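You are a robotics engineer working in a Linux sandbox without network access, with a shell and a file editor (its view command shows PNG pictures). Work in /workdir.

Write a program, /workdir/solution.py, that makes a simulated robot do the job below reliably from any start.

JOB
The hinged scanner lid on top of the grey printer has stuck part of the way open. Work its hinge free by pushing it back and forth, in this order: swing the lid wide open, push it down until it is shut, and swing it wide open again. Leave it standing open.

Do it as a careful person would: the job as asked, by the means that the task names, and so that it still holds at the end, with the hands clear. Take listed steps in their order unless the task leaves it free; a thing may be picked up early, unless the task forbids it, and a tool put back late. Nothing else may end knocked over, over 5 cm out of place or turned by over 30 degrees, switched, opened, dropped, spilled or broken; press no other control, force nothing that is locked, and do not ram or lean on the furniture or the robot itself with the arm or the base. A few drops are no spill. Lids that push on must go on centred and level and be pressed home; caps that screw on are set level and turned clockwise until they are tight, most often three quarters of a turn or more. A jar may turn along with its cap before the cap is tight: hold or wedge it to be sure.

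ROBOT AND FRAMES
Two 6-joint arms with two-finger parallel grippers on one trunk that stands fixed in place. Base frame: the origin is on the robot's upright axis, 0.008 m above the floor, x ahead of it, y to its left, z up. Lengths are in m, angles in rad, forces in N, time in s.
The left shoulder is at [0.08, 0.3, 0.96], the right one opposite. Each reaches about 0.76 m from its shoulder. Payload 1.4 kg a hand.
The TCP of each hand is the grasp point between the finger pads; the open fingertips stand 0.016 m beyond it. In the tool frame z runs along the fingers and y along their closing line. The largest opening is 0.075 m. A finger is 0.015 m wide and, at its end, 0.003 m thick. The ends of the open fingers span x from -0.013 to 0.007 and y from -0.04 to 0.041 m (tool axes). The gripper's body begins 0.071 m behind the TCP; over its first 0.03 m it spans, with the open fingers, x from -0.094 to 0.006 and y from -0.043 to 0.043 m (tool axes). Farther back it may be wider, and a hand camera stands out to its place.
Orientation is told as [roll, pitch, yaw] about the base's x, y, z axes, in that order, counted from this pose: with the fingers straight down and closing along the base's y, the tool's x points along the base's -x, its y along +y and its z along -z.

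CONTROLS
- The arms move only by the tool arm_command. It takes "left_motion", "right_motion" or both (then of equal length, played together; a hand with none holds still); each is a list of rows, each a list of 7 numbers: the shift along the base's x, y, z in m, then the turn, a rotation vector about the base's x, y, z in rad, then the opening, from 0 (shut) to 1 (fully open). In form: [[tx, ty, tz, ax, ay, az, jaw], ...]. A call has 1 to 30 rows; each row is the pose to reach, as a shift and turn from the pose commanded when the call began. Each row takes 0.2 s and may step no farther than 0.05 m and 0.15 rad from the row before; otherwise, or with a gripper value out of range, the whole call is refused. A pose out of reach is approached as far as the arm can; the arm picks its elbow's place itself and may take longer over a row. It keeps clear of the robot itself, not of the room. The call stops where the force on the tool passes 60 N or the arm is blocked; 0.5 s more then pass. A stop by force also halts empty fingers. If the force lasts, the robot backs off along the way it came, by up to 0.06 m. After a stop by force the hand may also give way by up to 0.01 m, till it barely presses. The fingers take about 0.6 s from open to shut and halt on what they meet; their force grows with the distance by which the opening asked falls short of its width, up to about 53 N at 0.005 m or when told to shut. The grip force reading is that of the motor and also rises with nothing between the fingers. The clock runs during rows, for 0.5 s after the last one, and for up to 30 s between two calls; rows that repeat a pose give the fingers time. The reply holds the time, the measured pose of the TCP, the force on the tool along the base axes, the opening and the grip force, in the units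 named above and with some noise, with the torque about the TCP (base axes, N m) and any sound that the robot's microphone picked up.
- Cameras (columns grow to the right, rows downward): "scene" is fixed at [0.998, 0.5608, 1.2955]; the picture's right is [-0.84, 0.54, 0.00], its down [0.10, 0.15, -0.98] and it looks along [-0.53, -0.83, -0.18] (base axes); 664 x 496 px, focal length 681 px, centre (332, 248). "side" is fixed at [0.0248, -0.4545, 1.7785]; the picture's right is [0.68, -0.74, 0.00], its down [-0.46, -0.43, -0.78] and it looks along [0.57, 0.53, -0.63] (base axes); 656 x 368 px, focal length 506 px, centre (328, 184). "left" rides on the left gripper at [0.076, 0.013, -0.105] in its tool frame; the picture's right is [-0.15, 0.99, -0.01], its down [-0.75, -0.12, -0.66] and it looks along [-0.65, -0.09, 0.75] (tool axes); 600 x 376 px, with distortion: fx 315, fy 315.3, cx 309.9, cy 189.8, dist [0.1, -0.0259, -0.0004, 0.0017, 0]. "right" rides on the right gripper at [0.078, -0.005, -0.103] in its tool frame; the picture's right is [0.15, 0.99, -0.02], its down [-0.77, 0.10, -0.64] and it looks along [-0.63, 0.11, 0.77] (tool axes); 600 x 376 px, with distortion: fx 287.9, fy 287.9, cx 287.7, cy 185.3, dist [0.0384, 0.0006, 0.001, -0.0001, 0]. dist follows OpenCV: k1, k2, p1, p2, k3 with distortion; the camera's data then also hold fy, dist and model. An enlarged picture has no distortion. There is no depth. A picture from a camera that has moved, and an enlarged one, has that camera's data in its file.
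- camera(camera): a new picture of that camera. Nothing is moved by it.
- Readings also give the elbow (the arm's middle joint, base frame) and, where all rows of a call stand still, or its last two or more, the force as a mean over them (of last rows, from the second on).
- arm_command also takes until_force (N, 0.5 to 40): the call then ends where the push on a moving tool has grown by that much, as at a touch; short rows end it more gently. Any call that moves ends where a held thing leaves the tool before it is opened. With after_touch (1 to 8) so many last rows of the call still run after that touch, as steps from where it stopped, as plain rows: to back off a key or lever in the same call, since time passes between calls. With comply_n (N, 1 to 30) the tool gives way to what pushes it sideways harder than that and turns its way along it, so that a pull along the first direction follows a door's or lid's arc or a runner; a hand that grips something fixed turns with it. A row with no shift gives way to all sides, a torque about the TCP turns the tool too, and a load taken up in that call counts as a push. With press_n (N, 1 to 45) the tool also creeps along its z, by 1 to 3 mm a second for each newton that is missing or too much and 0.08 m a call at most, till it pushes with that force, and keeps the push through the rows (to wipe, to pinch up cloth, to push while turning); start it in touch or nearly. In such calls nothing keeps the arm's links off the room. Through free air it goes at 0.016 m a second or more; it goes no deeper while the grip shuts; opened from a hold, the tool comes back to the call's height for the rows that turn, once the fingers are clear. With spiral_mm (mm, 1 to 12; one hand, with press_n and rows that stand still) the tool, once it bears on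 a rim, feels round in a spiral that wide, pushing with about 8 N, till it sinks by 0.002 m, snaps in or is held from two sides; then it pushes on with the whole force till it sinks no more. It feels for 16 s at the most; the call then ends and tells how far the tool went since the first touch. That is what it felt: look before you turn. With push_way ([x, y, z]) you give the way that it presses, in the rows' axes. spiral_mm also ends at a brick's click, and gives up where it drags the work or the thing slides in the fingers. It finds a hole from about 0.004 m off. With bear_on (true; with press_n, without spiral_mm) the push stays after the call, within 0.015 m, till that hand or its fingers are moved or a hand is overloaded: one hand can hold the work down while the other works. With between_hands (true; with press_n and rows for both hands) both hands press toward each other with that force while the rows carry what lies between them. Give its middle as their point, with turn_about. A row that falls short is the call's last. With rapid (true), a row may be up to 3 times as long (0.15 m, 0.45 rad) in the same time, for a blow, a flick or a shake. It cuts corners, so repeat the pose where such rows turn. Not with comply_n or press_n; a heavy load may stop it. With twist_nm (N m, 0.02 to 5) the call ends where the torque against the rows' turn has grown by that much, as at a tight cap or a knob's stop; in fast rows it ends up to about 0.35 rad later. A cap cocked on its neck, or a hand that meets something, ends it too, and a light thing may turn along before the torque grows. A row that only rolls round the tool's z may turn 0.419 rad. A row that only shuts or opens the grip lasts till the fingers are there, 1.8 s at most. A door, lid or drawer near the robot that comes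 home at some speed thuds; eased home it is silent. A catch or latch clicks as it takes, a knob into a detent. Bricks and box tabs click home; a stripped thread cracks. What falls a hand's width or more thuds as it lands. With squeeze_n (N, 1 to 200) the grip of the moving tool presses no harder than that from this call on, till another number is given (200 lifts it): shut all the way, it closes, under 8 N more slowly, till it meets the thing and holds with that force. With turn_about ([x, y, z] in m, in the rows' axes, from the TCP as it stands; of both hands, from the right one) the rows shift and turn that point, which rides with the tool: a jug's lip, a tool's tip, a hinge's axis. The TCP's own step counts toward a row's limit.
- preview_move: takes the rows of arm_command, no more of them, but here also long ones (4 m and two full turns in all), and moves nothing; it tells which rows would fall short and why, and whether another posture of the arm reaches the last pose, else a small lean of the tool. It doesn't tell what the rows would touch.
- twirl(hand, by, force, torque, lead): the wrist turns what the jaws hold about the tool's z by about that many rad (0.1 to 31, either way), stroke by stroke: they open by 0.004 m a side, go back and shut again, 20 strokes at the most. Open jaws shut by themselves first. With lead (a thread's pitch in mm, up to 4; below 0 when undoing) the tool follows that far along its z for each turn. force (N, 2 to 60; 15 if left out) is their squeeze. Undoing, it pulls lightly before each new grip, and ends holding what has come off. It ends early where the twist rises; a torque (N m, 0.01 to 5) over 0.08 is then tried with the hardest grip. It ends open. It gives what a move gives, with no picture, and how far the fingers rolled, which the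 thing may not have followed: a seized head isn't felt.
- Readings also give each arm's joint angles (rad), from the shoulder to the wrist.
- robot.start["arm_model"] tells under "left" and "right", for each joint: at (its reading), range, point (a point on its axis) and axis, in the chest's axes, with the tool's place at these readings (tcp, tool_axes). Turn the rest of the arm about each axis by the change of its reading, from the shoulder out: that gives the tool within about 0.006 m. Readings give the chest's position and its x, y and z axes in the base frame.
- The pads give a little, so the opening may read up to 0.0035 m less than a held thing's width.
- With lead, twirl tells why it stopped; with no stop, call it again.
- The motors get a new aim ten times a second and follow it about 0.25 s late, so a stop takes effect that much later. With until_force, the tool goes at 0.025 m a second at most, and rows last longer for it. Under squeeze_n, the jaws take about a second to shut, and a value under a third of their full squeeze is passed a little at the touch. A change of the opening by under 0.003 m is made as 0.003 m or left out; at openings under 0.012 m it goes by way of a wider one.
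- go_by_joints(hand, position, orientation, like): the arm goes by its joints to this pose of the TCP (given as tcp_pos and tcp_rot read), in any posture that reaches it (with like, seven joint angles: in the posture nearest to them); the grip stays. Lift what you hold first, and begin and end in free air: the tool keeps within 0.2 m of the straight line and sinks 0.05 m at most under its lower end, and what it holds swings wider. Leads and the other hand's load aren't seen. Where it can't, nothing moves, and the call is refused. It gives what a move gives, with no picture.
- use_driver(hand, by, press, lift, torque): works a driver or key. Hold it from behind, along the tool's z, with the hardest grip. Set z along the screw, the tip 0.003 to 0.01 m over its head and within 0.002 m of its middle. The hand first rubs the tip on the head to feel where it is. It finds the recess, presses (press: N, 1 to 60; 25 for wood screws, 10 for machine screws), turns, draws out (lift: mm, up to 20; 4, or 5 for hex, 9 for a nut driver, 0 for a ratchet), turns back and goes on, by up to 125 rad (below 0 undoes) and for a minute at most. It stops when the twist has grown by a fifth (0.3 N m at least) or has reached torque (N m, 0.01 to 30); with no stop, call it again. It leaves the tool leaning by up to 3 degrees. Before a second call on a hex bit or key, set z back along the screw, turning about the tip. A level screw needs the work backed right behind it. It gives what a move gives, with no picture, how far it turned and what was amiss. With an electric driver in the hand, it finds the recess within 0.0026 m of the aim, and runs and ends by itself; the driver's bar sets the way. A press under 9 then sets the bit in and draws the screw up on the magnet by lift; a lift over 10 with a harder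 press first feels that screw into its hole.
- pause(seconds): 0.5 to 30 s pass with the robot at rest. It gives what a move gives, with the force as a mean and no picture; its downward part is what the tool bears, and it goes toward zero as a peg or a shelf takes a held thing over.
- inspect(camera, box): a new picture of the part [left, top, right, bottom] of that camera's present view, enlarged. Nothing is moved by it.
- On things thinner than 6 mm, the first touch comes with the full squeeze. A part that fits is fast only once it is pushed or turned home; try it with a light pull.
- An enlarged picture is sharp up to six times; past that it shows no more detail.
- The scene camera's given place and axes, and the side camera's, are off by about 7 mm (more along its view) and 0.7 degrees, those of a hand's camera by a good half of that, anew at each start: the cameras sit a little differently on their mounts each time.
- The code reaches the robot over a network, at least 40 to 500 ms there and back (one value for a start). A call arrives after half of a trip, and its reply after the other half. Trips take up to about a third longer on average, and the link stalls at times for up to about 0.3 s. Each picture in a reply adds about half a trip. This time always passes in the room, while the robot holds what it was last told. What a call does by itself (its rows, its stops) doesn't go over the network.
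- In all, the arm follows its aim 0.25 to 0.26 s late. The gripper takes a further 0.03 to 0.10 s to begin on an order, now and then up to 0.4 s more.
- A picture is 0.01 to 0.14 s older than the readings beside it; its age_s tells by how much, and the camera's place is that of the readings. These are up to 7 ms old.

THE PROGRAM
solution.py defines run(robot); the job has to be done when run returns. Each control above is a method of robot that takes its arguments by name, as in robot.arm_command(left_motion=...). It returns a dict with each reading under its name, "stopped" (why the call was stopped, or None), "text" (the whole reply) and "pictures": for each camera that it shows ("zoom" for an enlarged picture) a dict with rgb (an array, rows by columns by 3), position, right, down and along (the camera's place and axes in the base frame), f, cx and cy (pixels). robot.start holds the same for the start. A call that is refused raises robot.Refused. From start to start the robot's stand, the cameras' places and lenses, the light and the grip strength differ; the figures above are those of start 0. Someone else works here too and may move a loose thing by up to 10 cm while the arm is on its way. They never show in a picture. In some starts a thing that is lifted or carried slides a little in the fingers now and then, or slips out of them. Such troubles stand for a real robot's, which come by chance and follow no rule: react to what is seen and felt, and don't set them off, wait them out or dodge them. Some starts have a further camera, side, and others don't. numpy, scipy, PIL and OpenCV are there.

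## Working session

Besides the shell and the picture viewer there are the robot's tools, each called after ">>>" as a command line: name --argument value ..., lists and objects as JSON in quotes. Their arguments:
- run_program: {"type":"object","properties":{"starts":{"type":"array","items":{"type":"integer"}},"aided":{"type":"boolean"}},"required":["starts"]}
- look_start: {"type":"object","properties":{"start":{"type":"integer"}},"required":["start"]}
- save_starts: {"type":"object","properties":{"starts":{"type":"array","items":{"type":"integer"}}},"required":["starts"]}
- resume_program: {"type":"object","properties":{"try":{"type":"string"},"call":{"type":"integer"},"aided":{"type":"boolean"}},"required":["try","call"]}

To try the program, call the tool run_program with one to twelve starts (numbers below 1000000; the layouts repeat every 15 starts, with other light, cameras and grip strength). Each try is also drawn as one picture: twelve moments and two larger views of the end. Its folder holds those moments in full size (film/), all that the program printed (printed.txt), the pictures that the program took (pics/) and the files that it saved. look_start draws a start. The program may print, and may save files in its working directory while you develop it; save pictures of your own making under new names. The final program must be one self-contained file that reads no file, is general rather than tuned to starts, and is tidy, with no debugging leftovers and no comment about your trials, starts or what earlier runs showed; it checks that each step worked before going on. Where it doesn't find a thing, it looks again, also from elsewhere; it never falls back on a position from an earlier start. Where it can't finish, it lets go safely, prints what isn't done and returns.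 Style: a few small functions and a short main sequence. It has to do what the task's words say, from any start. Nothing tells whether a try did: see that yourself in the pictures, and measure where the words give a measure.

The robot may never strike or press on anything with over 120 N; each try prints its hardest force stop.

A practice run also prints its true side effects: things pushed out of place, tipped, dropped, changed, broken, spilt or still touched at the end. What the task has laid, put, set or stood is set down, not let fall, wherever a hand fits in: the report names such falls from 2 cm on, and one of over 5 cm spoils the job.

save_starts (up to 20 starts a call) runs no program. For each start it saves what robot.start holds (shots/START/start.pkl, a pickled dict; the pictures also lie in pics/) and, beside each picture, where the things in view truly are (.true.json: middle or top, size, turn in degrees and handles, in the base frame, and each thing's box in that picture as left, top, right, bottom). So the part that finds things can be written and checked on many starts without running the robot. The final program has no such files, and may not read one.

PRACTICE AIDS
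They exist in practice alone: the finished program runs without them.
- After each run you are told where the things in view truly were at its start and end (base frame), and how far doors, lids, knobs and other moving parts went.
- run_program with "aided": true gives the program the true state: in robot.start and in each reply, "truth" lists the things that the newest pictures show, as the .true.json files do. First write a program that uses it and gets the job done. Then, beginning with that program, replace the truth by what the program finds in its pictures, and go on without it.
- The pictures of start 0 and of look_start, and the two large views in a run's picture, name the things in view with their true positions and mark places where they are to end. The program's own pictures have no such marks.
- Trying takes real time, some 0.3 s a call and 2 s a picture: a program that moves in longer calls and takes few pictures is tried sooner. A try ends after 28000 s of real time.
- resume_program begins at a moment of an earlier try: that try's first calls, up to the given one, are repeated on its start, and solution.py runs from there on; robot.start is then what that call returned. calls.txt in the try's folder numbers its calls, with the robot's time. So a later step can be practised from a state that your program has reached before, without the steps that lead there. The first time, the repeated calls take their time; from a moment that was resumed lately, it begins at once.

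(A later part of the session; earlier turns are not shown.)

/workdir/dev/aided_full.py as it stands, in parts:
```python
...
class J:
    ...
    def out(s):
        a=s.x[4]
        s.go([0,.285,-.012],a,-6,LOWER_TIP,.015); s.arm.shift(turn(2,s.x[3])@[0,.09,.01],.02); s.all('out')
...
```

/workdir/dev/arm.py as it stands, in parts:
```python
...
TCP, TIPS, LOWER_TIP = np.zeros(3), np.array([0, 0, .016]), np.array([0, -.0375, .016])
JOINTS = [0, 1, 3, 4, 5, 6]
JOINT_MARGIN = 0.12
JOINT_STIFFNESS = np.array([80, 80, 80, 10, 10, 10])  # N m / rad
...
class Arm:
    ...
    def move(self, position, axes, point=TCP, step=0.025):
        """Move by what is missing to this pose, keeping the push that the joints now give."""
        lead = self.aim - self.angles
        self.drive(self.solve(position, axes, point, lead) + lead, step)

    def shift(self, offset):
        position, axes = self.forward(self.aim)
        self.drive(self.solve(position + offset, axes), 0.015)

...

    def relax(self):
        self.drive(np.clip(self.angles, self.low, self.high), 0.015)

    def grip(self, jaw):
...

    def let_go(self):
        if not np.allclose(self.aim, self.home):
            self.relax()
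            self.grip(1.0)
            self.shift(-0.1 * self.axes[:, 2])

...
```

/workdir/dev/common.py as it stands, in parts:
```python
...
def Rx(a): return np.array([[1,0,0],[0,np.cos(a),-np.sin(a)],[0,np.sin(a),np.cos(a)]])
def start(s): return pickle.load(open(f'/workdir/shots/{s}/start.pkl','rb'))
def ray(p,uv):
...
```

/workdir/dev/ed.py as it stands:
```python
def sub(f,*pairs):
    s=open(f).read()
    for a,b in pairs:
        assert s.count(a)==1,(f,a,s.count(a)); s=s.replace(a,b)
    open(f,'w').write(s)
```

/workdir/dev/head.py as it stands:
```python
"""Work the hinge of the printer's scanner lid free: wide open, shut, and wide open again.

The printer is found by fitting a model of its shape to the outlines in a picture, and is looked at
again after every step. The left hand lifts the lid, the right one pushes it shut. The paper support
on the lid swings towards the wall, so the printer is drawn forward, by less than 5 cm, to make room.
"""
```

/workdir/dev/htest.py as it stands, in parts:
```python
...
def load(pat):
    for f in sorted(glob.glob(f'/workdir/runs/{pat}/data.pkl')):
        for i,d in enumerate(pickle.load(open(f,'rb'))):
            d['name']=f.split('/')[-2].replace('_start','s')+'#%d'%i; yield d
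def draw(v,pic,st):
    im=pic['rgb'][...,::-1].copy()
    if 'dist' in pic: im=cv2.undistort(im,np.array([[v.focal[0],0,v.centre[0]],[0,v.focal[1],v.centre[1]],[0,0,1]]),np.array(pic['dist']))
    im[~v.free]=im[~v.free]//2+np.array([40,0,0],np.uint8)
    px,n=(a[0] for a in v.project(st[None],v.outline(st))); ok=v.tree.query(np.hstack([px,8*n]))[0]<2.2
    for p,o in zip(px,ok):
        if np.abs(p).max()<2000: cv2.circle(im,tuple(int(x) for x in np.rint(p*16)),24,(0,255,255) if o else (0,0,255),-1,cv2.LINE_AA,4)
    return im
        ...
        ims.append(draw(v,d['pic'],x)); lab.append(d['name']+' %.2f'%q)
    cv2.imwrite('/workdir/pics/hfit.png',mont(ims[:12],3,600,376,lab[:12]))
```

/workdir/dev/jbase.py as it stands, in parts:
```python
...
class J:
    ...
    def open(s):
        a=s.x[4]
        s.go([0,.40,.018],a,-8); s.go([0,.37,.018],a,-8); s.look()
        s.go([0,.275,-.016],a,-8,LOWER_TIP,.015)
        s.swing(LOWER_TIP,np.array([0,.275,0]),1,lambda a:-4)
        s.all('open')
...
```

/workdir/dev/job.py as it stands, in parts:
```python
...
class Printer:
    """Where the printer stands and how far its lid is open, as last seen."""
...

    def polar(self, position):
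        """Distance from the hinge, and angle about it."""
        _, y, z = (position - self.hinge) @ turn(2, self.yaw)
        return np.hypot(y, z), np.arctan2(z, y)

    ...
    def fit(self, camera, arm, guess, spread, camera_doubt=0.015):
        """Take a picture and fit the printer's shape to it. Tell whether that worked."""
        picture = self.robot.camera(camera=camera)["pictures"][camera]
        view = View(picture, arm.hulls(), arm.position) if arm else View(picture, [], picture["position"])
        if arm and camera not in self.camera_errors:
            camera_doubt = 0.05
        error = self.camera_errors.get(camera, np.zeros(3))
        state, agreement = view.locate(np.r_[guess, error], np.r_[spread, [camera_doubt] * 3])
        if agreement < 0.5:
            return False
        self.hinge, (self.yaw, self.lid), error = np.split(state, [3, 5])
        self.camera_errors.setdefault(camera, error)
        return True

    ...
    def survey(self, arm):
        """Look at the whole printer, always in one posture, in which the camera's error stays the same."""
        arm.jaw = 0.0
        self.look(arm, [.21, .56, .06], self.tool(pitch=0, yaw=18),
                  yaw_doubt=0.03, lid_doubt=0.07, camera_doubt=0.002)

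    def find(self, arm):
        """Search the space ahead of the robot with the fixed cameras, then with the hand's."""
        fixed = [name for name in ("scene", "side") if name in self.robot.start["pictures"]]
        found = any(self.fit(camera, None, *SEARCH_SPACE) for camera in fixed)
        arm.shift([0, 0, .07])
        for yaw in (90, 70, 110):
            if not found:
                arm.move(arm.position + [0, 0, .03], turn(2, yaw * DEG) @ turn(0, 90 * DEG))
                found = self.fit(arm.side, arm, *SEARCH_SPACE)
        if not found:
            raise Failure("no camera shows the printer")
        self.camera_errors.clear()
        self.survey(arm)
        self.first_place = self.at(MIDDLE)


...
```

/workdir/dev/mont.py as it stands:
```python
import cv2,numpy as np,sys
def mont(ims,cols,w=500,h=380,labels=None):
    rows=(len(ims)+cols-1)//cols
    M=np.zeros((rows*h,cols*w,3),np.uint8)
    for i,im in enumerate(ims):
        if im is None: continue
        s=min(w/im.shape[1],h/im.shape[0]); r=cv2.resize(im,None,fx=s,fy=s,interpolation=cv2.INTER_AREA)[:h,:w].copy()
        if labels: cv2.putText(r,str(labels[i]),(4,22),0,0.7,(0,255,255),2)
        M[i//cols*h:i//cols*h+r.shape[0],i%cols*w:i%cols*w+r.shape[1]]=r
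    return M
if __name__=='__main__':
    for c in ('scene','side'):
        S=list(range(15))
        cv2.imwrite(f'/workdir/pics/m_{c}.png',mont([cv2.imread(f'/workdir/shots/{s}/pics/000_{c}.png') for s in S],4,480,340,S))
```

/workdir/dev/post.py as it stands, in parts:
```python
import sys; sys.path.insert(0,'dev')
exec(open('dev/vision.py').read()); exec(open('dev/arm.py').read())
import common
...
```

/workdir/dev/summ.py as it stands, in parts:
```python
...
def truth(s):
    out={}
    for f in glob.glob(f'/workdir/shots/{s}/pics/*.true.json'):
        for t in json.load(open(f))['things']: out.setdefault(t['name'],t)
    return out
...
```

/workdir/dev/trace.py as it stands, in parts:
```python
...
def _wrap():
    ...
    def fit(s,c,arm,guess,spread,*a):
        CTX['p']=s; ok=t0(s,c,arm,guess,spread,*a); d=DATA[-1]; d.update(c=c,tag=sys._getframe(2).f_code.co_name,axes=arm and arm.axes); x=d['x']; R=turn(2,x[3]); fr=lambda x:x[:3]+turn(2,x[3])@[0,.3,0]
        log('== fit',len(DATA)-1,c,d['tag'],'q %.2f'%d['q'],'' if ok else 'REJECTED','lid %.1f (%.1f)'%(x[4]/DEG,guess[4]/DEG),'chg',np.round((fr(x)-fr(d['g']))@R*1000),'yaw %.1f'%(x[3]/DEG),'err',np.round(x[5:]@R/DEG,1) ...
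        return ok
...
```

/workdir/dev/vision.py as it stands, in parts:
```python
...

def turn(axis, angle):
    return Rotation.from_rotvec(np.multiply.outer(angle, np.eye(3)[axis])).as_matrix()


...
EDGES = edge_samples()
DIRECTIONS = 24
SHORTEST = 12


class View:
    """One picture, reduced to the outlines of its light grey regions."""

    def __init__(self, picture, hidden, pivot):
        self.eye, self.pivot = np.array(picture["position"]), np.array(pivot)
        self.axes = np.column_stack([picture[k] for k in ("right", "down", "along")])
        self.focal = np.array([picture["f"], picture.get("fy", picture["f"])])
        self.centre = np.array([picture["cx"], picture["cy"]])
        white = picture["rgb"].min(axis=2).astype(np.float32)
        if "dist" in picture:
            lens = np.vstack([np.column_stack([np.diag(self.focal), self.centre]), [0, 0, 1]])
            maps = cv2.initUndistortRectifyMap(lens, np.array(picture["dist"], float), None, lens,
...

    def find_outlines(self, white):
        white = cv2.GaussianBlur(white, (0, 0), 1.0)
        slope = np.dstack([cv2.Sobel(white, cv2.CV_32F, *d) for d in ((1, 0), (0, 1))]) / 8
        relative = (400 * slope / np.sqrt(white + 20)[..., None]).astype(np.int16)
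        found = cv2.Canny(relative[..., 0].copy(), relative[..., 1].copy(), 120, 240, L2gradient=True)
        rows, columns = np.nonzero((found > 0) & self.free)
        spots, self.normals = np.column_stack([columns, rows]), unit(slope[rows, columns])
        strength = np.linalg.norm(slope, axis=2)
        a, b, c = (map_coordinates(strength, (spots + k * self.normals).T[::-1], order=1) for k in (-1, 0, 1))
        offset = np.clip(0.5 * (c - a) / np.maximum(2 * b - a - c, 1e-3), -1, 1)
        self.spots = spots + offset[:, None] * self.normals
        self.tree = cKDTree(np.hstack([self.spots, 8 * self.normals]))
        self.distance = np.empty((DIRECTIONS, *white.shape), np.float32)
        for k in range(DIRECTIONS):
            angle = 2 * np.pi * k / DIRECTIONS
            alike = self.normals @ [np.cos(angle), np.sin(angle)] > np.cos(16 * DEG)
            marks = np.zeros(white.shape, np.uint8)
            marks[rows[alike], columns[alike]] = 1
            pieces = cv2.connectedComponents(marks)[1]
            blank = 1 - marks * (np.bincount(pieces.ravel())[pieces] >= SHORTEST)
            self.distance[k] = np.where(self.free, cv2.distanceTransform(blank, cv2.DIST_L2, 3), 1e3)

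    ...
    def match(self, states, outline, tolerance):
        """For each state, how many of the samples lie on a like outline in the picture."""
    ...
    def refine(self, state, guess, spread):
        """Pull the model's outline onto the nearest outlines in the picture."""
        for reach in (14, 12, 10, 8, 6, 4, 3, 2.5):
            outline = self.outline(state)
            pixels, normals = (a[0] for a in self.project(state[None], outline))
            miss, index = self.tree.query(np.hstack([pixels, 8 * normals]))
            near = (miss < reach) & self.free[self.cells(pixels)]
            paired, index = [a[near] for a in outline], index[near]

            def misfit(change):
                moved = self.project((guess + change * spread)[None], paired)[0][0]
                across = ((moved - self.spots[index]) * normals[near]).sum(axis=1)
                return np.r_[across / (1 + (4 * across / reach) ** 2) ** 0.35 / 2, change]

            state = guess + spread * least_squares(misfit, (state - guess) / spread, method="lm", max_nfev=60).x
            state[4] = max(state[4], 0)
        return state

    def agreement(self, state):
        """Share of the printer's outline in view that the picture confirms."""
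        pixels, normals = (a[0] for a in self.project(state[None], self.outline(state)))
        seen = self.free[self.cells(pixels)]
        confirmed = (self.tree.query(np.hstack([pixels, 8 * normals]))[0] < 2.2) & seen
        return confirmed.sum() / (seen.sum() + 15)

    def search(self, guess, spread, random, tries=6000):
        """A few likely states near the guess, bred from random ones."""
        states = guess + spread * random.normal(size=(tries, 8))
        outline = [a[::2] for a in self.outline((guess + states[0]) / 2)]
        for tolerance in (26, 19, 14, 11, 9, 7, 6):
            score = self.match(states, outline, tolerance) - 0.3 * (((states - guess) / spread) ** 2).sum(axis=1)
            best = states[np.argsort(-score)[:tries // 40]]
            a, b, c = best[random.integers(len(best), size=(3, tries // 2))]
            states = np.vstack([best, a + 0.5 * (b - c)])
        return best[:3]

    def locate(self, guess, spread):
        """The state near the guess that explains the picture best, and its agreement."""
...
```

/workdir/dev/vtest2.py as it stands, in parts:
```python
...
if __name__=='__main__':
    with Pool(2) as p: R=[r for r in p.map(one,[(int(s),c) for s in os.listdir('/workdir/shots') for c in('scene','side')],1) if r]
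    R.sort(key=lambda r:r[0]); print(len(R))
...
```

>>> run_program --starts '[0,5,7,9,10,12]' --aided true

```text
start 0: the program ran to its end; ended at 21 s after 8 calls; force stops 0; side effects: none; picture: runs/031_start0/film.png
truly, at the start (base frame, m): printer scanner lid middle [0.783, -0.135, 1.017], turned to 12.0 degrees (shut 0.0, open 36.0); printer clean button middle [0.441, -0.116, 0.856], slid to -0.0 (shut 0.0, open 0.003); printer copy button middle [0.471, -0.089, 0.856], slid to -0.0 (shut 0.0, open 0.003); printer scan button middle [0.504, -0.059, 0.856], slid to -0.0 (shut 0.0, open 0.003); printer power button middle [0.538, -0.029, 0.856], slid to -0.0 (shut 0.0, open 0.003); dresser top right drawer middle [0.539, -0.124, 0.582], slid to 0.0 (shut 0.0, open 0.304); paper stack middle [0.627, -0.054, 0.737], turned -138.0 degrees; printer paper tray middle [0.634, -0.062, 0.725], slid to 0.0 (shut 0.0, open 0.17)
truly, at the end (base frame, m): printer scanner lid middle [0.783, -0.135, 1.017], turned to 12.0 degrees (shut 0.0, open 36.0); printer clean button middle [0.441, -0.116, 0.856], slid to -0.0 (shut 0.0, open 0.003); printer copy button middle [0.471, -0.089, 0.856], slid to -0.0 (shut 0.0, open 0.003); printer scan button middle [0.504, -0.059, 0.856], slid to -0.0 (shut 0.0, open 0.003); printer power button middle [0.538, -0.029, 0.856], slid to -0.0 (shut 0.0, open 0.003); dresser top right drawer middle [0.539, -0.124, 0.582], slid to 0.0 (shut 0.0, open 0.304); paper stack middle [0.627, -0.054, 0.737], turned -138.0 degrees; printer paper tray middle [0.634, -0.062, 0.725], slid to 0.0 (shut 0.0, open 0.17)
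truly, parts that move: printer scanner lid turns from 0 (shut) to 36 (open) degrees: 12 at the start, 12 to 12 on the way, 12 at the end; printer clean button slides from 0 (shut) to 3 (open) mm: -0 at the start, -0 to -0 on the way, -0 at the end; printer copy button slides from 0 (shut) to 3 (open) mm: -0 at the start, -0 to -0 on the way, -0 at the end; printer scan button slides from 0 (shut) to 3 (open) mm: -0 at the start, -0 to -0 on the way, -0 at the end; printer power button slides from 0 (shut) to 3 (open) mm: -0 at the start, -0 to -0 on the way, -0 at the end; dresser top right drawer slides from 0 (shut) to 304 (open) mm: 0 at the start, 0 to 0 on the way, 0 at the end; printer paper tray slides from 0 (shut) to 170 (open) mm: 0 at the start, 0 to 0 on the way, 0 at the end

start 5: the program ran to its end; ended at 20 s after 8 calls; force stops 0; side effects: none; picture: runs/031_start5/film.png
truly, at the start (base frame, m): printer scanner lid middle [0.792, -0.183, 1.032], turned to 13.3 degrees (shut 0.0, open 36.0); printer clean button middle [0.448, -0.177, 0.868], slid to -0.0 (shut 0.0, open 0.003); printer copy button middle [0.477, -0.149, 0.868], slid to -0.0 (shut 0.0, open 0.003); printer scan button middle [0.509, -0.118, 0.868], slid to -0.0 (shut 0.0, open 0.003); printer power button middle [0.542, -0.086, 0.868], slid to -0.0 (shut 0.0, open 0.003); dresser top right drawer middle [0.546, -0.181, 0.594], slid to 0.0 (shut 0.0, open 0.304); paper stack middle [0.632, -0.108, 0.749], turned -136.0 degrees; printer paper tray middle [0.64, -0.116, 0.737], slid to 0.0 (shut 0.0, open 0.17); shredder mode dial middle [0.536, 0.287, 0.465], turned to 0.0 degrees (shut 0.0, open 120.0)
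truly, at the end (base frame, m): printer scanner lid middle [0.792, -0.183, 1.032], turned to 13.3 degrees (shut 0.0, open 36.0); printer clean button middle [0.448, -0.177, 0.868], slid to -0.0 (shut 0.0, open 0.003); printer copy button middle [0.477, -0.149, 0.868], slid to -0.0 (shut 0.0, open 0.003); printer scan button middle [0.509, -0.118, 0.868], slid to -0.0 (shut 0.0, open 0.003); printer power button middle [0.542, -0.086, 0.868], slid to -0.0 (shut 0.0, open 0.003); dresser top right drawer middle [0.546, -0.181, 0.594], slid to 0.0 (shut 0.0, open 0.304); paper stack middle [0.632, -0.108, 0.749], turned -136.0 degrees; printer paper tray middle [0.64, -0.116, 0.737], slid to 0.0 (shut 0.0, open 0.17)
truly, parts that move: printer scanner lid turns from 0 (shut) to 36 (open) degrees: 13.3 at the start, 13.3 to 13.3 on the way, 13.3 at the end; printer clean button slides from 0 (shut) to 3 (open) mm: -0 at the start, -0 to -0 on the way, -0 at the end; printer copy button slides from 0 (shut) to 3 (open) mm: -0 at the start, -0 to -0 on the way, -0 at the end; printer scan button slides from 0 (shut) to 3 (open) mm: -0 at the start, -0 to -0 on the way, -0 at the end; printer power button slides from 0 (shut) to 3 (open) mm: -0 at the start, -0 to -0 on the way, -0 at the end; dresser top right drawer slides from 0 (shut) to 304 (open) mm: 0 at the start, 0 to 0 on the way, 0 at the end; printer paper tray slides from 0 (shut) to 170 (open) mm: 0 at the start, 0 to 0 on the way, 0 at the end; shredder mode dial turns from 0 (shut) to 120 (open) degrees: 0 at the start, 0 to 0 on the way, 0 at the end

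start 7: the program ran to its end; ended at 24 s after 8 calls; force stops 0; side effects: none; picture: runs/031_start7/film.png
truly, at the start (base frame, m): printer scanner lid middle [0.775, -0.164, 1.033], turned to 12.0 degrees (shut 0.0, open 36.0); printer clean button middle [0.432, -0.161, 0.872], slid to -0.0 (shut 0.0, open 0.003); printer copy button middle [0.46, -0.133, 0.872], slid to -0.0 (shut 0.0, open 0.003); printer scan button middle [0.492, -0.102, 0.872], slid to -0.0 (shut 0.0, open 0.003); printer power button middle [0.524, -0.07, 0.872], slid to -0.0 (shut 0.0, open 0.003); dresser top right drawer middle [0.53, -0.165, 0.598], slid to 0.0 (shut 0.0, open 0.304); paper stack middle [0.615, -0.09, 0.753], turned -135.0 degrees; printer paper tray middle [0.623, -0.098, 0.741], slid to 0.0 (shut 0.0, open 0.17); shredder mode dial middle [0.515, 0.303, 0.469], turned to 0.0 degrees (shut 0.0, open 120.0)
truly, at the end (base frame, m): printer scanner lid middle [0.775, -0.164, 1.033], turned to 12.0 degrees (shut 0.0, open 36.0); printer clean button middle [0.432, -0.161, 0.872], slid to -0.0 (shut 0.0, open 0.003); printer copy button middle [0.46, -0.133, 0.872], slid to -0.0 (shut 0.0, open 0.003); printer scan button middle [0.492, -0.102, 0.872], slid to -0.0 (shut 0.0, open 0.003); printer power button middle [0.524, -0.07, 0.872], slid to -0.0 (shut 0.0, open 0.003); dresser top right drawer middle [0.53, -0.165, 0.598], slid to 0.0 (shut 0.0, open 0.304); paper stack middle [0.615, -0.09, 0.753], turned -135.0 degrees; printer paper tray middle [0.623, -0.098, 0.741], slid to 0.0 (shut 0.0, open 0.17)
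truly, parts that move: printer scanner lid turns from 0 (shut) to 36 (open) degrees: 12 at the start, 12 to 12 on the way, 12 at the end; printer clean button slides from 0 (shut) to 3 (open) mm: -0 at the start, -0 to -0 on the way, -0 at the end; printer copy button slides from 0 (shut) to 3 (open) mm: -0 at the start, -0 to -0 on the way, -0 at the end; printer scan button slides from 0 (shut) to 3 (open) mm: -0 at the start, -0 to -0 on the way, -0 at the end; printer power button slides from 0 (shut) to 3 (open) mm: -0 at the start, -0 to -0 on the way, -0 at the end; dresser top right drawer slides from 0 (shut) to 304 (open) mm: 0 at the start, 0 to 0 on the way, 0 at the end; printer paper tray slides from 0 (shut) to 170 (open) mm: 0 at the start, 0 to 0 on the way, 0 at the end; shredder mode dial turns from 0 (shut) to 120 (open) degrees: 0 at the start, 0 to 0 on the way, 0 at the end

start 9: the program ran to its end; ended at 21 s after 8 calls; force stops 0; side effects: none; picture: runs/031_start9/film.png
truly, at the start (base frame, m): printer scanner lid middle [0.784, -0.024, 1.023], turned to 14.0 degrees (shut 0.0, open 36.0); printer clean button middle [0.444, -0.074, 0.857], slid to -0.0 (shut 0.0, open 0.003); printer copy button middle [0.468, -0.042, 0.857], slid to -0.0 (shut 0.0, open 0.003); printer power button middle [0.521, 0.031, 0.857], slid to -0.0 (shut 0.0, open 0.003); printer scan button middle [0.494, -0.006, 0.857], slid to -0.0 (shut 0.0, open 0.003); paper stack middle [0.614, 0.025, 0.738], turned -126.0 degrees; printer paper tray middle [0.622, 0.018, 0.726], slid to 0.0 (shut 0.0, open 0.17); dresser top right drawer middle [0.541, -0.062, 0.583], slid to 0.0 (shut 0.0, open 0.304); shredder mode dial middle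 [0.454, 0.398, 0.454], turned to 0.0 degrees (shut 0.0, open 120.0)
truly, at the end (base frame, m): printer scanner lid middle [0.784, -0.024, 1.023], turned to 14.0 degrees (shut 0.0, open 36.0); printer clean button middle [0.444, -0.074, 0.857], slid to -0.0 (shut 0.0, open 0.003); printer copy button middle [0.468, -0.042, 0.857], slid to -0.0 (shut 0.0, open 0.003); printer scan button middle [0.494, -0.006, 0.857], slid to -0.0 (shut 0.0, open 0.003); printer power button middle [0.521, 0.031, 0.857], slid to -0.0 (shut 0.0, open 0.003); dresser top right drawer middle [0.541, -0.062, 0.583], slid to 0.0 (shut 0.0, open 0.304); paper stack middle [0.614, 0.025, 0.738], turned -126.0 degrees; printer paper tray middle [0.622, 0.018, 0.726], slid to 0.0 (shut 0.0, open 0.17)
truly, parts that move: printer scanner lid turns from 0 (shut) to 36 (open) degrees: 14 at the start, 14 to 14 on the way, 14 at the end; printer clean button slides from 0 (shut) to 3 (open) mm: -0 at the start, -0 to -0 on the way, -0 at the end; printer copy button slides from 0 (shut) to 3 (open) mm: -0 at the start, -0 to -0 on the way, -0 at the end; printer power button slides from 0 (shut) to 3 (open) mm: -0 at the start, -0 to -0 on the way, -0 at the end; printer scan button slides from 0 (shut) to 3 (open) mm: -0 at the start, -0 to -0 on the way, -0 at the end; printer paper tray slides from 0 (shut) to 170 (open) mm: 0 at the start, 0 to 0 on the way, 0 at the end; dresser top right drawer slides from 0 (shut) to 304 (open) mm: 0 at the start, 0 to 0 on the way, 0 at the end; shredder mode dial turns from 0 (shut) to 120 (open) degrees: 0 at the start, 0 to 0 on the way, 0 at the end

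start 10: the program ran to its end; ended at 20 s after 8 calls; force stops 0; side effects: none; picture: runs/031_start10/film.png
truly, at the start (base frame, m): printer scanner lid middle [0.797, -0.041, 1.032], turned to 10.8 degrees (shut 0.0, open 36.0); printer clean button middle [0.458, -0.082, 0.873], slid to -0.0 (shut 0.0, open 0.003); printer copy button middle [0.483, -0.051, 0.873], slid to -0.0 (shut 0.0, open 0.003); printer scan button middle [0.51, -0.015, 0.873], slid to -0.0 (shut 0.0, open 0.003); printer power button middle [0.538, 0.02, 0.873], slid to -0.0 (shut 0.0, open 0.003); paper stack middle [0.63, 0.011, 0.754], turned -128.0 degrees; dresser top right drawer middle [0.555, -0.073, 0.599], slid to 0.0 (shut 0.0, open 0.304); printer paper tray middle [0.639, 0.004, 0.742], slid to 0.0 (shut 0.0, open 0.17); shredder mode dial middle [0.483, 0.389, 0.47], turned to 0.0 degrees (shut 0.0, open 120.0)
truly, at the end (base frame, m): printer scanner lid middle [0.797, -0.041, 1.032], turned to 10.8 degrees (shut 0.0, open 36.0); printer clean button middle [0.458, -0.082, 0.873], slid to -0.0 (shut 0.0, open 0.003); printer copy button middle [0.483, -0.051, 0.873], slid to -0.0 (shut 0.0, open 0.003); printer scan button middle [0.51, -0.015, 0.873], slid to -0.0 (shut 0.0, open 0.003); printer power button middle [0.538, 0.02, 0.873], slid to -0.0 (shut 0.0, open 0.003); dresser top right drawer middle [0.555, -0.073, 0.599], slid to 0.0 (shut 0.0, open 0.304); paper stack middle [0.63, 0.011, 0.754], turned -128.0 degrees; printer paper tray middle [0.639, 0.004, 0.742], slid to 0.0 (shut 0.0, open 0.17)
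truly, parts that move: printer scanner lid turns from 0 (shut) to 36 (open) degrees: 10.8 at the start, 10.8 to 10.8 on the way, 10.8 at the end; printer clean button slides from 0 (shut) to 3 (open) mm: -0 at the start, -0 to -0 on the way, -0 at the end; printer copy button slides from 0 (shut) to 3 (open) mm: -0 at the start, -0 to -0 on the way, -0 at the end; printer scan button slides from 0 (shut) to 3 (open) mm: -0 at the start, -0 to -0 on the way, -0 at the end; printer power button slides from 0 (shut) to 3 (open) mm: -0 at the start, -0 to -0 on the way, -0 at the end; dresser top right drawer slides from 0 (shut) to 304 (open) mm: 0 at the start, 0 to 0 on the way, 0 at the end; printer paper tray slides from 0 (shut) to 170 (open) mm: 0 at the start, 0 to 0 on the way, 0 at the end; shredder mode dial turns from 0 (shut) to 120 (open) degrees: 0 at the start, 0 to 0 on the way, 0 at the end

start 12: the program ran to its end; ended at 21 s after 8 calls; force stops 0; side effects: none; picture: runs/031_start12/film.png
truly, at the start (base frame, m): printer scanner lid middle [0.772, -0.087, 1.03], turned to 13.0 degrees (shut 0.0, open 36.0); printer clean button middle [0.429, -0.106, 0.866], slid to -0.0 (shut 0.0, open 0.003); printer copy button middle [0.456, -0.076, 0.866], slid to -0.0 (shut 0.0, open 0.003); printer scan button middle [0.486, -0.043, 0.866], slid to -0.0 (shut 0.0, open 0.003); printer power button middle [0.516, -0.009, 0.866], slid to -0.0 (shut 0.0, open 0.003); paper stack middle [0.607, -0.024, 0.747], turned -132.0 degrees; dresser top right drawer middle [0.527, -0.103, 0.592], slid to 0.0 (shut 0.0, open 0.304); printer paper tray middle [0.616, -0.031, 0.735], slid to 0.0 (shut 0.0, open 0.17); shredder mode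 dial middle [0.483, 0.363, 0.463], turned to 0.0 degrees (shut 0.0, open 120.0)
truly, at the end (base frame, m): printer scanner lid middle [0.772, -0.087, 1.03], turned to 13.0 degrees (shut 0.0, open 36.0); printer clean button middle [0.429, -0.106, 0.866], slid to -0.0 (shut 0.0, open 0.003); printer copy button middle [0.456, -0.076, 0.866], slid to -0.0 (shut 0.0, open 0.003); printer scan button middle [0.486, -0.043, 0.866], slid to -0.0 (shut 0.0, open 0.003); printer power button middle [0.516, -0.009, 0.866], slid to -0.0 (shut 0.0, open 0.003); dresser top right drawer middle [0.527, -0.103, 0.592], slid to 0.0 (shut 0.0, open 0.304); paper stack middle [0.607, -0.024, 0.747], turned -132.0 degrees; printer paper tray middle [0.616, -0.031, 0.735], slid to 0.0 (shut 0.0, open 0.17)
truly, parts that move: printer scanner lid turns from 0 (shut) to 36 (open) degrees: 13 at the start, 13 to 13 on the way, 13 at the end; printer clean button slides from 0 (shut) to 3 (open) mm: -0 at the start, -0 to -0 on the way, -0 at the end; printer copy button slides from 0 (shut) to 3 (open) mm: -0 at the start, -0 to -0 on the way, -0 at the end; printer scan button slides from 0 (shut) to 3 (open) mm: -0 at the start, -0 to -0 on the way, -0 at the end; printer power button slides from 0 (shut) to 3 (open) mm: -0 at the start, -0 to -0 on the way, -0 at the end; dresser top right drawer slides from 0 (shut) to 304 (open) mm: 0 at the start, 0 to 0 on the way, 0 at the end; printer paper tray slides from 0 (shut) to 170 (open) mm: 0 at the start, 0 to 0 on the way, 0 at the end; shredder mode dial turns from 0 (shut) to 120 (open) degrees: 0 at the start, 0 to 0 on the way, 0 at the end
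```

```bash
cd /workdir/dev; cat head.py vision.py arm.py job.py > ../solution.py; nproc; cat > wtest.py <<'E'
from htest import *
import json,os
from multiprocessing import Pool
def piv(s):
    for f in glob.glob(f'/workdir/shots/{s}/pics/*.true.json'):
        for x in json.load(open(f))['things']:
            if x['name']=='printer scanner lid': return np.array(x['pivot']),np.arctan2(x['axis'][1],x['axis'][0])
G=np.array([.85,-.15,.96,.8,.2,0,0,0]); S=np.array([.1,.15,.02,.25,.08])
def one(d):
    t=time.time(); v=V.View(d['pic'],d['hidden'],d['pivot']); x,q=v.locate(G,np.r_[S,[d['e']]*3])
    p,y=d['T']; fr=lambda p,y:p+V.turn(2,y)@[0,.3,0]
    return d['name'],q,np.linalg.norm(fr(x[:3],x[3])-fr(p,y)),time.time()-t,draw(v,d['pic'],x)
D=[]
if 'hand' in sys.argv:
    for d in [*load('031*'),*[d for d in load('030*') if d['tag']=='find']]:
        d.update(e=.05,T=piv(int(d['name'].split('s')[1].split('#')[0])%15)); D.append(d)
for c in('scene','side'):
  if c in sys.argv:
    for s in sorted(map(int,os.listdir('/workdir/shots'))):
        P=pickle.load(open(f'/workdir/shots/{s}/start.pkl','rb'))['pictures']
        if c in P: D.append(dict(name=f'{c}{s}',pic=P[c],hidden=[],pivot=P[c]['position'],e=.015,T=piv(s)))
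with Pool(2) as p: R=p.map(one,D,1)
print(' '.join('%s:%.2f%s'%(r[0].replace('scene','').replace('side','d'),r[1],'' if r[2]<.05 else '(WRONG %.2f)'%r[2]) for r in R),'t',np.mean([r[3] for r in R]))
R.sort(key=lambda r:r[1]); cv2.imwrite('/workdir/pics/hfit.png',mont([r[4] for r in R[:6]],3,400,260,[r[0] for r in R[:6]]))
E
export OMP_NUM_THREADS=1 OPENBLAS_NUM_THREADS=1; python3 wtest.py hand
python3 - <<'E'
from ed import sub
sub('vision.py',("""            score = self.match(states, outline, tolerance) - 0.3 * (((states - guess) / spread) ** 2).sum(axis=1)
            best = states[np.argsort(-score)[:tries // 40]]
""","""            states = np.clip(states, guess - 2.5 * spread, guess + 2.5 * spread)
            unlikely = 0.3 * (((states - guess) / spread) ** 2).sum(axis=1)
            best = states[np.argsort(unlikely - self.match(states, outline, tolerance))[:tries // 40]]
"""),
("""        confirmed = (self.tree.query(np.hstack([pixels, 8 * normals]))[0] < 2.2) & seen
        return confirmed.sum() / (seen.sum() + 15)""","""        miss, index = self.tree.query(np.hstack([pixels, 8 * normals]))
        return len(set(index[seen & (miss < 2.2)])) / (seen.sum() + 15)"""))
E
python3 wtest.py hand
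```

```text
2
031s0#0:0.50(WRONG 0.41) 031s0#1:0.77 031s0#2:0.80 031s10#0:0.53(WRONG 0.47) 031s10#1:0.80 031s10#2:0.83 031s12#0:0.76 031s12#1:0.77 031s12#2:0.90 031s5#0:0.80 031s5#1:0.79 031s5#2:0.84 031s7#0:0.83 031s7#1:0.79 031s7#2:0.84 031s9#0:0.60 031s9#1:0.80 031s9#2:0.82 030s100#0:0.55(WRONG 0.56) 030s110#0:0.56(WRONG 0.72) 030s111#0:0.87 t 6.601240010488601
031s0#0:0.85 031s0#1:0.76 031s0#2:0.80 031s10#0:0.45(WRONG 0.36) 031s10#1:0.80 031s10#2:0.83 031s12#0:0.76 031s12#1:0.77 031s12#2:0.90 031s5#0:0.80 031s5#1:0.79 031s5#2:0.84 031s7#0:0.83 031s7#1:0.79 031s7#2:0.84 031s9#0:0.79 031s9#1:0.80 031s9#2:0.82 030s100#0:0.48(WRONG 0.37) 030s110#0:0.85 030s111#0:0.86 t 5.279695613043649
```

```bash
cd /workdir/dev; export OMP_NUM_THREADS=1 OPENBLAS_NUM_THREADS=1; python3 wtest.py scene side
```

```text
0:0.81 1:0.88 2:0.65 3:0.68 4:0.78 5:0.78 6:0.65 7:0.68 8:0.70 9:0.78 10:0.90 11:0.91 12:0.88 13:0.76 14:0.72 15:0.70 16:0.72 17:0.89 18:0.68 19:0.79 20:0.90 21:0.67 22:0.78 23:0.79 24:0.83 25:0.67 26:0.66 27:0.83 28:0.82 29:0.79 500030:0.68 500031:0.74 500032:0.79 500033:0.81 500034:0.71 500035:0.80 500036:0.87 500037:0.70 500038:0.86 500039:0.63 d0:0.81 d1:0.65 d2:0.56 d3:0.85 d4:0.75 d5:0.65 d6:0.76 d7:0.82 d8:0.70 d9:0.69 d10:0.84 d11:0.81 d12:0.76 d13:0.76 d14:0.75 d15:0.66 d16:0.80 d17:0.49 d18:0.84 d19:0.82 d20:0.85 d21:0.67 d22:0.80 d23:0.65 d24:0.65 d25:0.88 d26:0.68 d27:0.89 d28:0.63 d29:0.66 d500030:0.72 d500031:0.72 d500032:0.84 d500033:0.74 d500034:0.82 d500035:0.65 d500036:0.83 d500037:0.62 d500038:0.81 d500039:0.83 t 8.27037141919136
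```

```bash
cd /workdir/dev; export OMP_NUM_THREADS=1 OPENBLAS_NUM_THREADS=1; cat > htest4.py <<'E'
from htest import *
from multiprocessing import Pool
def one(d):
    v=V.View(d['pic'],d['hidden'],d['pivot']); x,q=v.locate(d['g'],d['S'])
    loc=lambda x:(d['pivot']-x[:3])@V.turn(2,x[3])
    return d['name'],d['tag'],q,d['q'],np.linalg.norm(loc(x)-loc(d['x']))*1000,np.degrees(x[4]-d['x'][4])
D=[d for p in sys.argv[1:] for d in load(p) if d['c'] in('left','right')]
with Pool(2) as p: R=p.map(one,D,1)
print(len(R),'min q',min(r[2] for r in R),'mean dq',np.mean([r[2]-r[3] for r in R]))
for r in R:
    if r[2]<.62 or r[4]>3 or abs(r[5])>.5: print('%s %s q %.2f was %.2f d %.1f lid %.1f'%r)
E
python3 htest4.py '028_*' '029_*'
```

```text
135 min q 0.5641025641025641 mean dq -0.0024315833536168283
028s110#7 lift_lid q 0.56 was 0.56 d 0.0 lid 0.0
```

```bash
cd /workdir/dev; python3 - <<'E'
from ed import sub
sub('job.py',
 ("        if agreement < 0.5:\n","        if agreement < (0.6 if self.hinge is None else 0.5):\n"),
 ("""        arm.shift([0, 0, .07])
        for yaw in (90, 70, 110):
            if not found:
                arm.move(arm.position + [0, 0, .03],""","""        arm.jaw = 0.0
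        arm.shift([0, 0, .07])
        for yaw in (55, 90, 70):
            if not found:
                arm.move(arm.position + [0, 0, .04],"""))
sub('trace.py',("tag=sys._getframe(2).f_code.co_name","tag=[n for n in (sys._getframe(k).f_code.co_name for k in (1,2,3)) if n not in('look','<lambda>','<genexpr>')][0]"))
E
cat > hackA.py <<'E'

_f=Printer.fit
Printer.fit=lambda s,c,arm,*a: _f(s,c,arm,*a) if arm else (CTX.update(p=s) or False)
E
cd ..; cat dev/head.py dev/vision.py dev/arm.py dev/job.py dev/trace.py dev/hackA.py > solution.py; python3 -c "import solution"
```

```text
(no output)
```

>>> run_program --starts '[112,115,119]' --aided true

```text
start 112: the program ran to its end; ended at 418 s after 255 calls; force stops 0; side effects: none; picture: runs/032_start112/film.png
truly, at the start (base frame, m): printer scanner lid middle [0.775, -0.164, 1.033], turned to 12.0 degrees (shut 0.0, open 36.0); printer clean button middle [0.432, -0.161, 0.872], slid to -0.0 (shut 0.0, open 0.003); printer copy button middle [0.46, -0.133, 0.872], slid to -0.0 (shut 0.0, open 0.003); printer scan button middle [0.492, -0.102, 0.872], slid to -0.0 (shut 0.0, open 0.003); printer power button middle [0.524, -0.07, 0.872], slid to -0.0 (shut 0.0, open 0.003); dresser top right drawer middle [0.53, -0.165, 0.598], slid to 0.0 (shut 0.0, open 0.304); paper stack middle [0.615, -0.09, 0.753], turned -135.0 degrees; printer paper tray middle [0.623, -0.098, 0.741], slid to 0.0 (shut 0.0, open 0.17); shredder mode dial middle [0.515, 0.303, 0.469], turned to 0.0 degrees (shut 0.0, open 120.0)
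truly, at the end (base frame, m): printer scanner lid middle [0.766, -0.161, 1.078], turned to 34.4 degrees (shut 0.0, open 36.0); printer clean button middle [0.399, -0.142, 0.872], slid to -0.0 (shut 0.0, open 0.003); printer copy button middle [0.427, -0.114, 0.872], slid to -0.0 (shut 0.0, open 0.003); printer scan button middle [0.458, -0.081, 0.872], slid to -0.0 (shut 0.0, open 0.003); printer power button middle [0.489, -0.049, 0.872], slid to -0.0 (shut 0.0, open 0.003); paper stack middle [0.58, -0.067, 0.753], turned -134.0 degrees; printer paper tray middle [0.587, -0.074, 0.741], slid to 0.001 (shut 0.0, open 0.17); dresser top right drawer middle [0.53, -0.165, 0.598], slid to 0.0 (shut 0.0, open 0.304)
truly, parts that move: printer scanner lid turns from 0 (shut) to 36 (open) degrees: 12 at the start, -0 to 34.5 on the way, 34.4 at the end; printer clean button slides from 0 (shut) to 3 (open) mm: -0 at the start, -0 to -0 on the way, -0 at the end; printer copy button slides from 0 (shut) to 3 (open) mm: -0 at the start, -0 to -0 on the way, -0 at the end; printer scan button slides from 0 (shut) to 3 (open) mm: -0 at the start, -0 to -0 on the way, -0 at the end; printer power button slides from 0 (shut) to 3 (open) mm: -0 at the start, -0 to -0 on the way, -0 at the end; dresser top right drawer slides from 0 (shut) to 304 (open) mm: 0 at the start, 0 to 0 on the way, 0 at the end; printer paper tray slides from 0 (shut) to 170 (open) mm: 0 at the start, 0 to 1 on the way, 1 at the end; shredder mode dial turns from 0 (shut) to 120 (open) degrees: 0 at the start, 0 to 0 on the way, 0 at the end

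start 115: the program ran to its end; ended at 446 s after 262 calls; force stops 0; side effects: none; picture: runs/032_start115/film.png
truly, at the start (base frame, m): printer scanner lid middle [0.797, -0.041, 1.032], turned to 10.8 degrees (shut 0.0, open 36.0); printer clean button middle [0.458, -0.082, 0.873], slid to -0.0 (shut 0.0, open 0.003); printer copy button middle [0.483, -0.051, 0.873], slid to -0.0 (shut 0.0, open 0.003); printer scan button middle [0.51, -0.015, 0.873], slid to -0.0 (shut 0.0, open 0.003); printer power button middle [0.538, 0.02, 0.873], slid to -0.0 (shut 0.0, open 0.003); paper stack middle [0.63, 0.011, 0.754], turned -128.0 degrees; dresser top right drawer middle [0.555, -0.073, 0.599], slid to 0.0 (shut 0.0, open 0.304); printer paper tray middle [0.639, 0.004, 0.742], slid to 0.0 (shut 0.0, open 0.17); shredder mode dial middle [0.483, 0.389, 0.47], turned to 0.0 degrees (shut 0.0, open 120.0)
truly, at the end (base frame, m): printer scanner lid middle [0.79, -0.041, 1.078], turned to 34.0 degrees (shut 0.0, open 36.0); printer clean button middle [0.423, -0.067, 0.873], slid to -0.0 (shut 0.0, open 0.003); printer copy button middle [0.447, -0.035, 0.873], slid to -0.0 (shut 0.0, open 0.003); printer scan button middle [0.475, 0.001, 0.873], slid to -0.0 (shut 0.0, open 0.003); printer power button middle [0.502, 0.037, 0.873], slid to -0.0 (shut 0.0, open 0.003); dresser top right drawer middle [0.555, -0.073, 0.599], slid to 0.0 (shut 0.0, open 0.304); paper stack middle [0.594, 0.03, 0.754], turned -127.0 degrees; printer paper tray middle [0.602, 0.024, 0.742], slid to 0.0011 (shut 0.0, open 0.17)
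truly, parts that move: printer scanner lid turns from 0 (shut) to 36 (open) degrees: 10.8 at the start, -0 to 34.3 on the way, 34 at the end; printer clean button slides from 0 (shut) to 3 (open) mm: -0 at the start, -0 to -0 on the way, -0 at the end; printer copy button slides from 0 (shut) to 3 (open) mm: -0 at the start, -0 to -0 on the way, -0 at the end; printer scan button slides from 0 (shut) to 3 (open) mm: -0 at the start, -0 to -0 on the way, -0 at the end; printer power button slides from 0 (shut) to 3 (open) mm: -0 at the start, -0 to -0 on the way, -0 at the end; dresser top right drawer slides from 0 (shut) to 304 (open) mm: 0 at the start, 0 to 0 on the way, 0 at the end; printer paper tray slides from 0 (shut) to 170 (open) mm: 0 at the start, 0 to 1.1 on the way, 1.1 at the end; shredder mode dial turns from 0 (shut) to 120 (open) degrees: 0 at the start, 0 to 0 on the way, 0 at the end

start 119: the program ran to its end; ended at 471 s after 259 calls; force stops 0; side effects: none; picture: runs/032_start119/film.png
truly, at the start (base frame, m): printer scanner lid middle [0.79, -0.014, 1.022], turned to 12.0 degrees (shut 0.0, open 36.0); printer clean button middle [0.45, -0.06, 0.86], slid to -0.0 (shut 0.0, open 0.003); printer copy button middle [0.475, -0.028, 0.86], slid to -0.0 (shut 0.0, open 0.003); printer power button middle [0.529, 0.044, 0.86], slid to -0.0 (shut 0.0, open 0.003); printer scan button middle [0.502, 0.008, 0.86], slid to -0.0 (shut 0.0, open 0.003); paper stack middle [0.621, 0.036, 0.741], turned -127.0 degrees; printer paper tray middle [0.63, 0.03, 0.73], slid to 0.0 (shut 0.0, open 0.17); dresser top right drawer middle [0.548, -0.049, 0.586], slid to 0.0 (shut 0.0, open 0.304); shredder mode dial middle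 [0.467, 0.412, 0.457], turned to 0.0 degrees (shut 0.0, open 120.0)
truly, at the end (base frame, m): printer scanner lid middle [0.78, -0.012, 1.065], turned to 33.8 degrees (shut 0.0, open 36.0); printer clean button middle [0.414, -0.04, 0.86], slid to -0.0 (shut 0.0, open 0.003); printer copy button middle [0.438, -0.008, 0.86], slid to -0.0 (shut 0.0, open 0.003); printer scan button middle [0.465, 0.028, 0.86], slid to -0.0 (shut 0.0, open 0.003); printer power button middle [0.492, 0.064, 0.86], slid to -0.0 (shut 0.0, open 0.003); dresser top right drawer middle [0.548, -0.049, 0.586], slid to 0.0 (shut 0.0, open 0.304); paper stack middle [0.584, 0.057, 0.741], turned -127.0 degrees; printer paper tray middle [0.593, 0.051, 0.73], slid to 0.0004 (shut 0.0, open 0.17)
truly, parts that move: printer scanner lid turns from 0 (shut) to 36 (open) degrees: 12 at the start, -0 to 33.8 on the way, 33.8 at the end; printer clean button slides from 0 (shut) to 3 (open) mm: -0 at the start, -0 to -0 on the way, -0 at the end; printer copy button slides from 0 (shut) to 3 (open) mm: -0 at the start, -0 to -0 on the way, -0 at the end; printer power button slides from 0 (shut) to 3 (open) mm: -0 at the start, -0 to -0 on the way, -0 at the end; printer scan button slides from 0 (shut) to 3 (open) mm: -0 at the start, -0 to -0 on the way, -0 at the end; printer paper tray slides from 0 (shut) to 170 (open) mm: 0 at the start, 0 to 0.4 on the way, 0.4 at the end; dresser top right drawer slides from 0 (shut) to 304 (open) mm: 0 at the start, 0 to 0 on the way, 0 at the end; shredder mode dial turns from 0 (shut) to 120 (open) degrees: 0 at the start, 0 to 0 on the way, 0 at the end
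```

```bash
cd /workdir/dev; python3 ls3.py 032; python3 - <<'E'
from ed import sub
sub('vision.py',
 ("DIRECTIONS = 24\nSHORTEST = 12\n","DIRECTIONS = 24  # outlines are sorted into so many directions\nSHORTEST = 12  # pixels; the search ignores shorter pieces of outline\n"),
 ("def turn(axis, angle):\n",'def turn(axis, angle):\n    """Rotation matrix about x, y or z (0, 1, 2); one for each angle, if there are several."""\n'),
 ("    def find_outlines(self, white):\n",'    def find_outlines(self, white):\n        """Find the outlines\' points and normals, and for each direction the distance to them."""\n'),
 ('"""One picture, reduced to the outlines of its light grey regions."""','"""One picture, reduced to the outlines of its light grey regions.\n\n    What lies behind the hidden shapes is left out. The camera\'s error turns about the pivot."""'))
sub('arm.py',
 ("JOINTS = [0, 1, 3, 4, 5, 6]\n","JOINTS = [0, 1, 3, 4, 5, 6]  # those of the seven readings that belong to a joint\n"),
 ("    def shift(self, offset):\n",'    def shift(self, offset):\n        """Move the commanded pose by that much."""\n'),
 ("    def relax(self):\n",'    def relax(self):\n        """Stop pushing: command the pose that the arm is in."""\n'),
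 ("    def let_go(self):\n",'    def let_go(self):\n        """Open the hand and draw it back, unless the arm is at home."""\n'))
E
cd ..; cat dev/head.py dev/vision.py dev/arm.py dev/job.py dev/trace.py > solution.py; python3 -c "import solution"
```

```text
112 q0.75 lift(12.8 r270) draw(37) BLK lift(12.8 r271) down press(15 r287) rel(303) lift(14.2 r271) 
115 q0.80 REJ(0 left 0.47) lift(12.8 r272) draw(29) lift(12.8 r278) down press(45 r289) rel(297) lift(11.2 r269) 
119 q0.67 REJ(0 left 0.49) lift(14.2 r271) draw(27) lift(12.8 r275) down press(35 r288) rel(302) lift(14.2 r272) 
```

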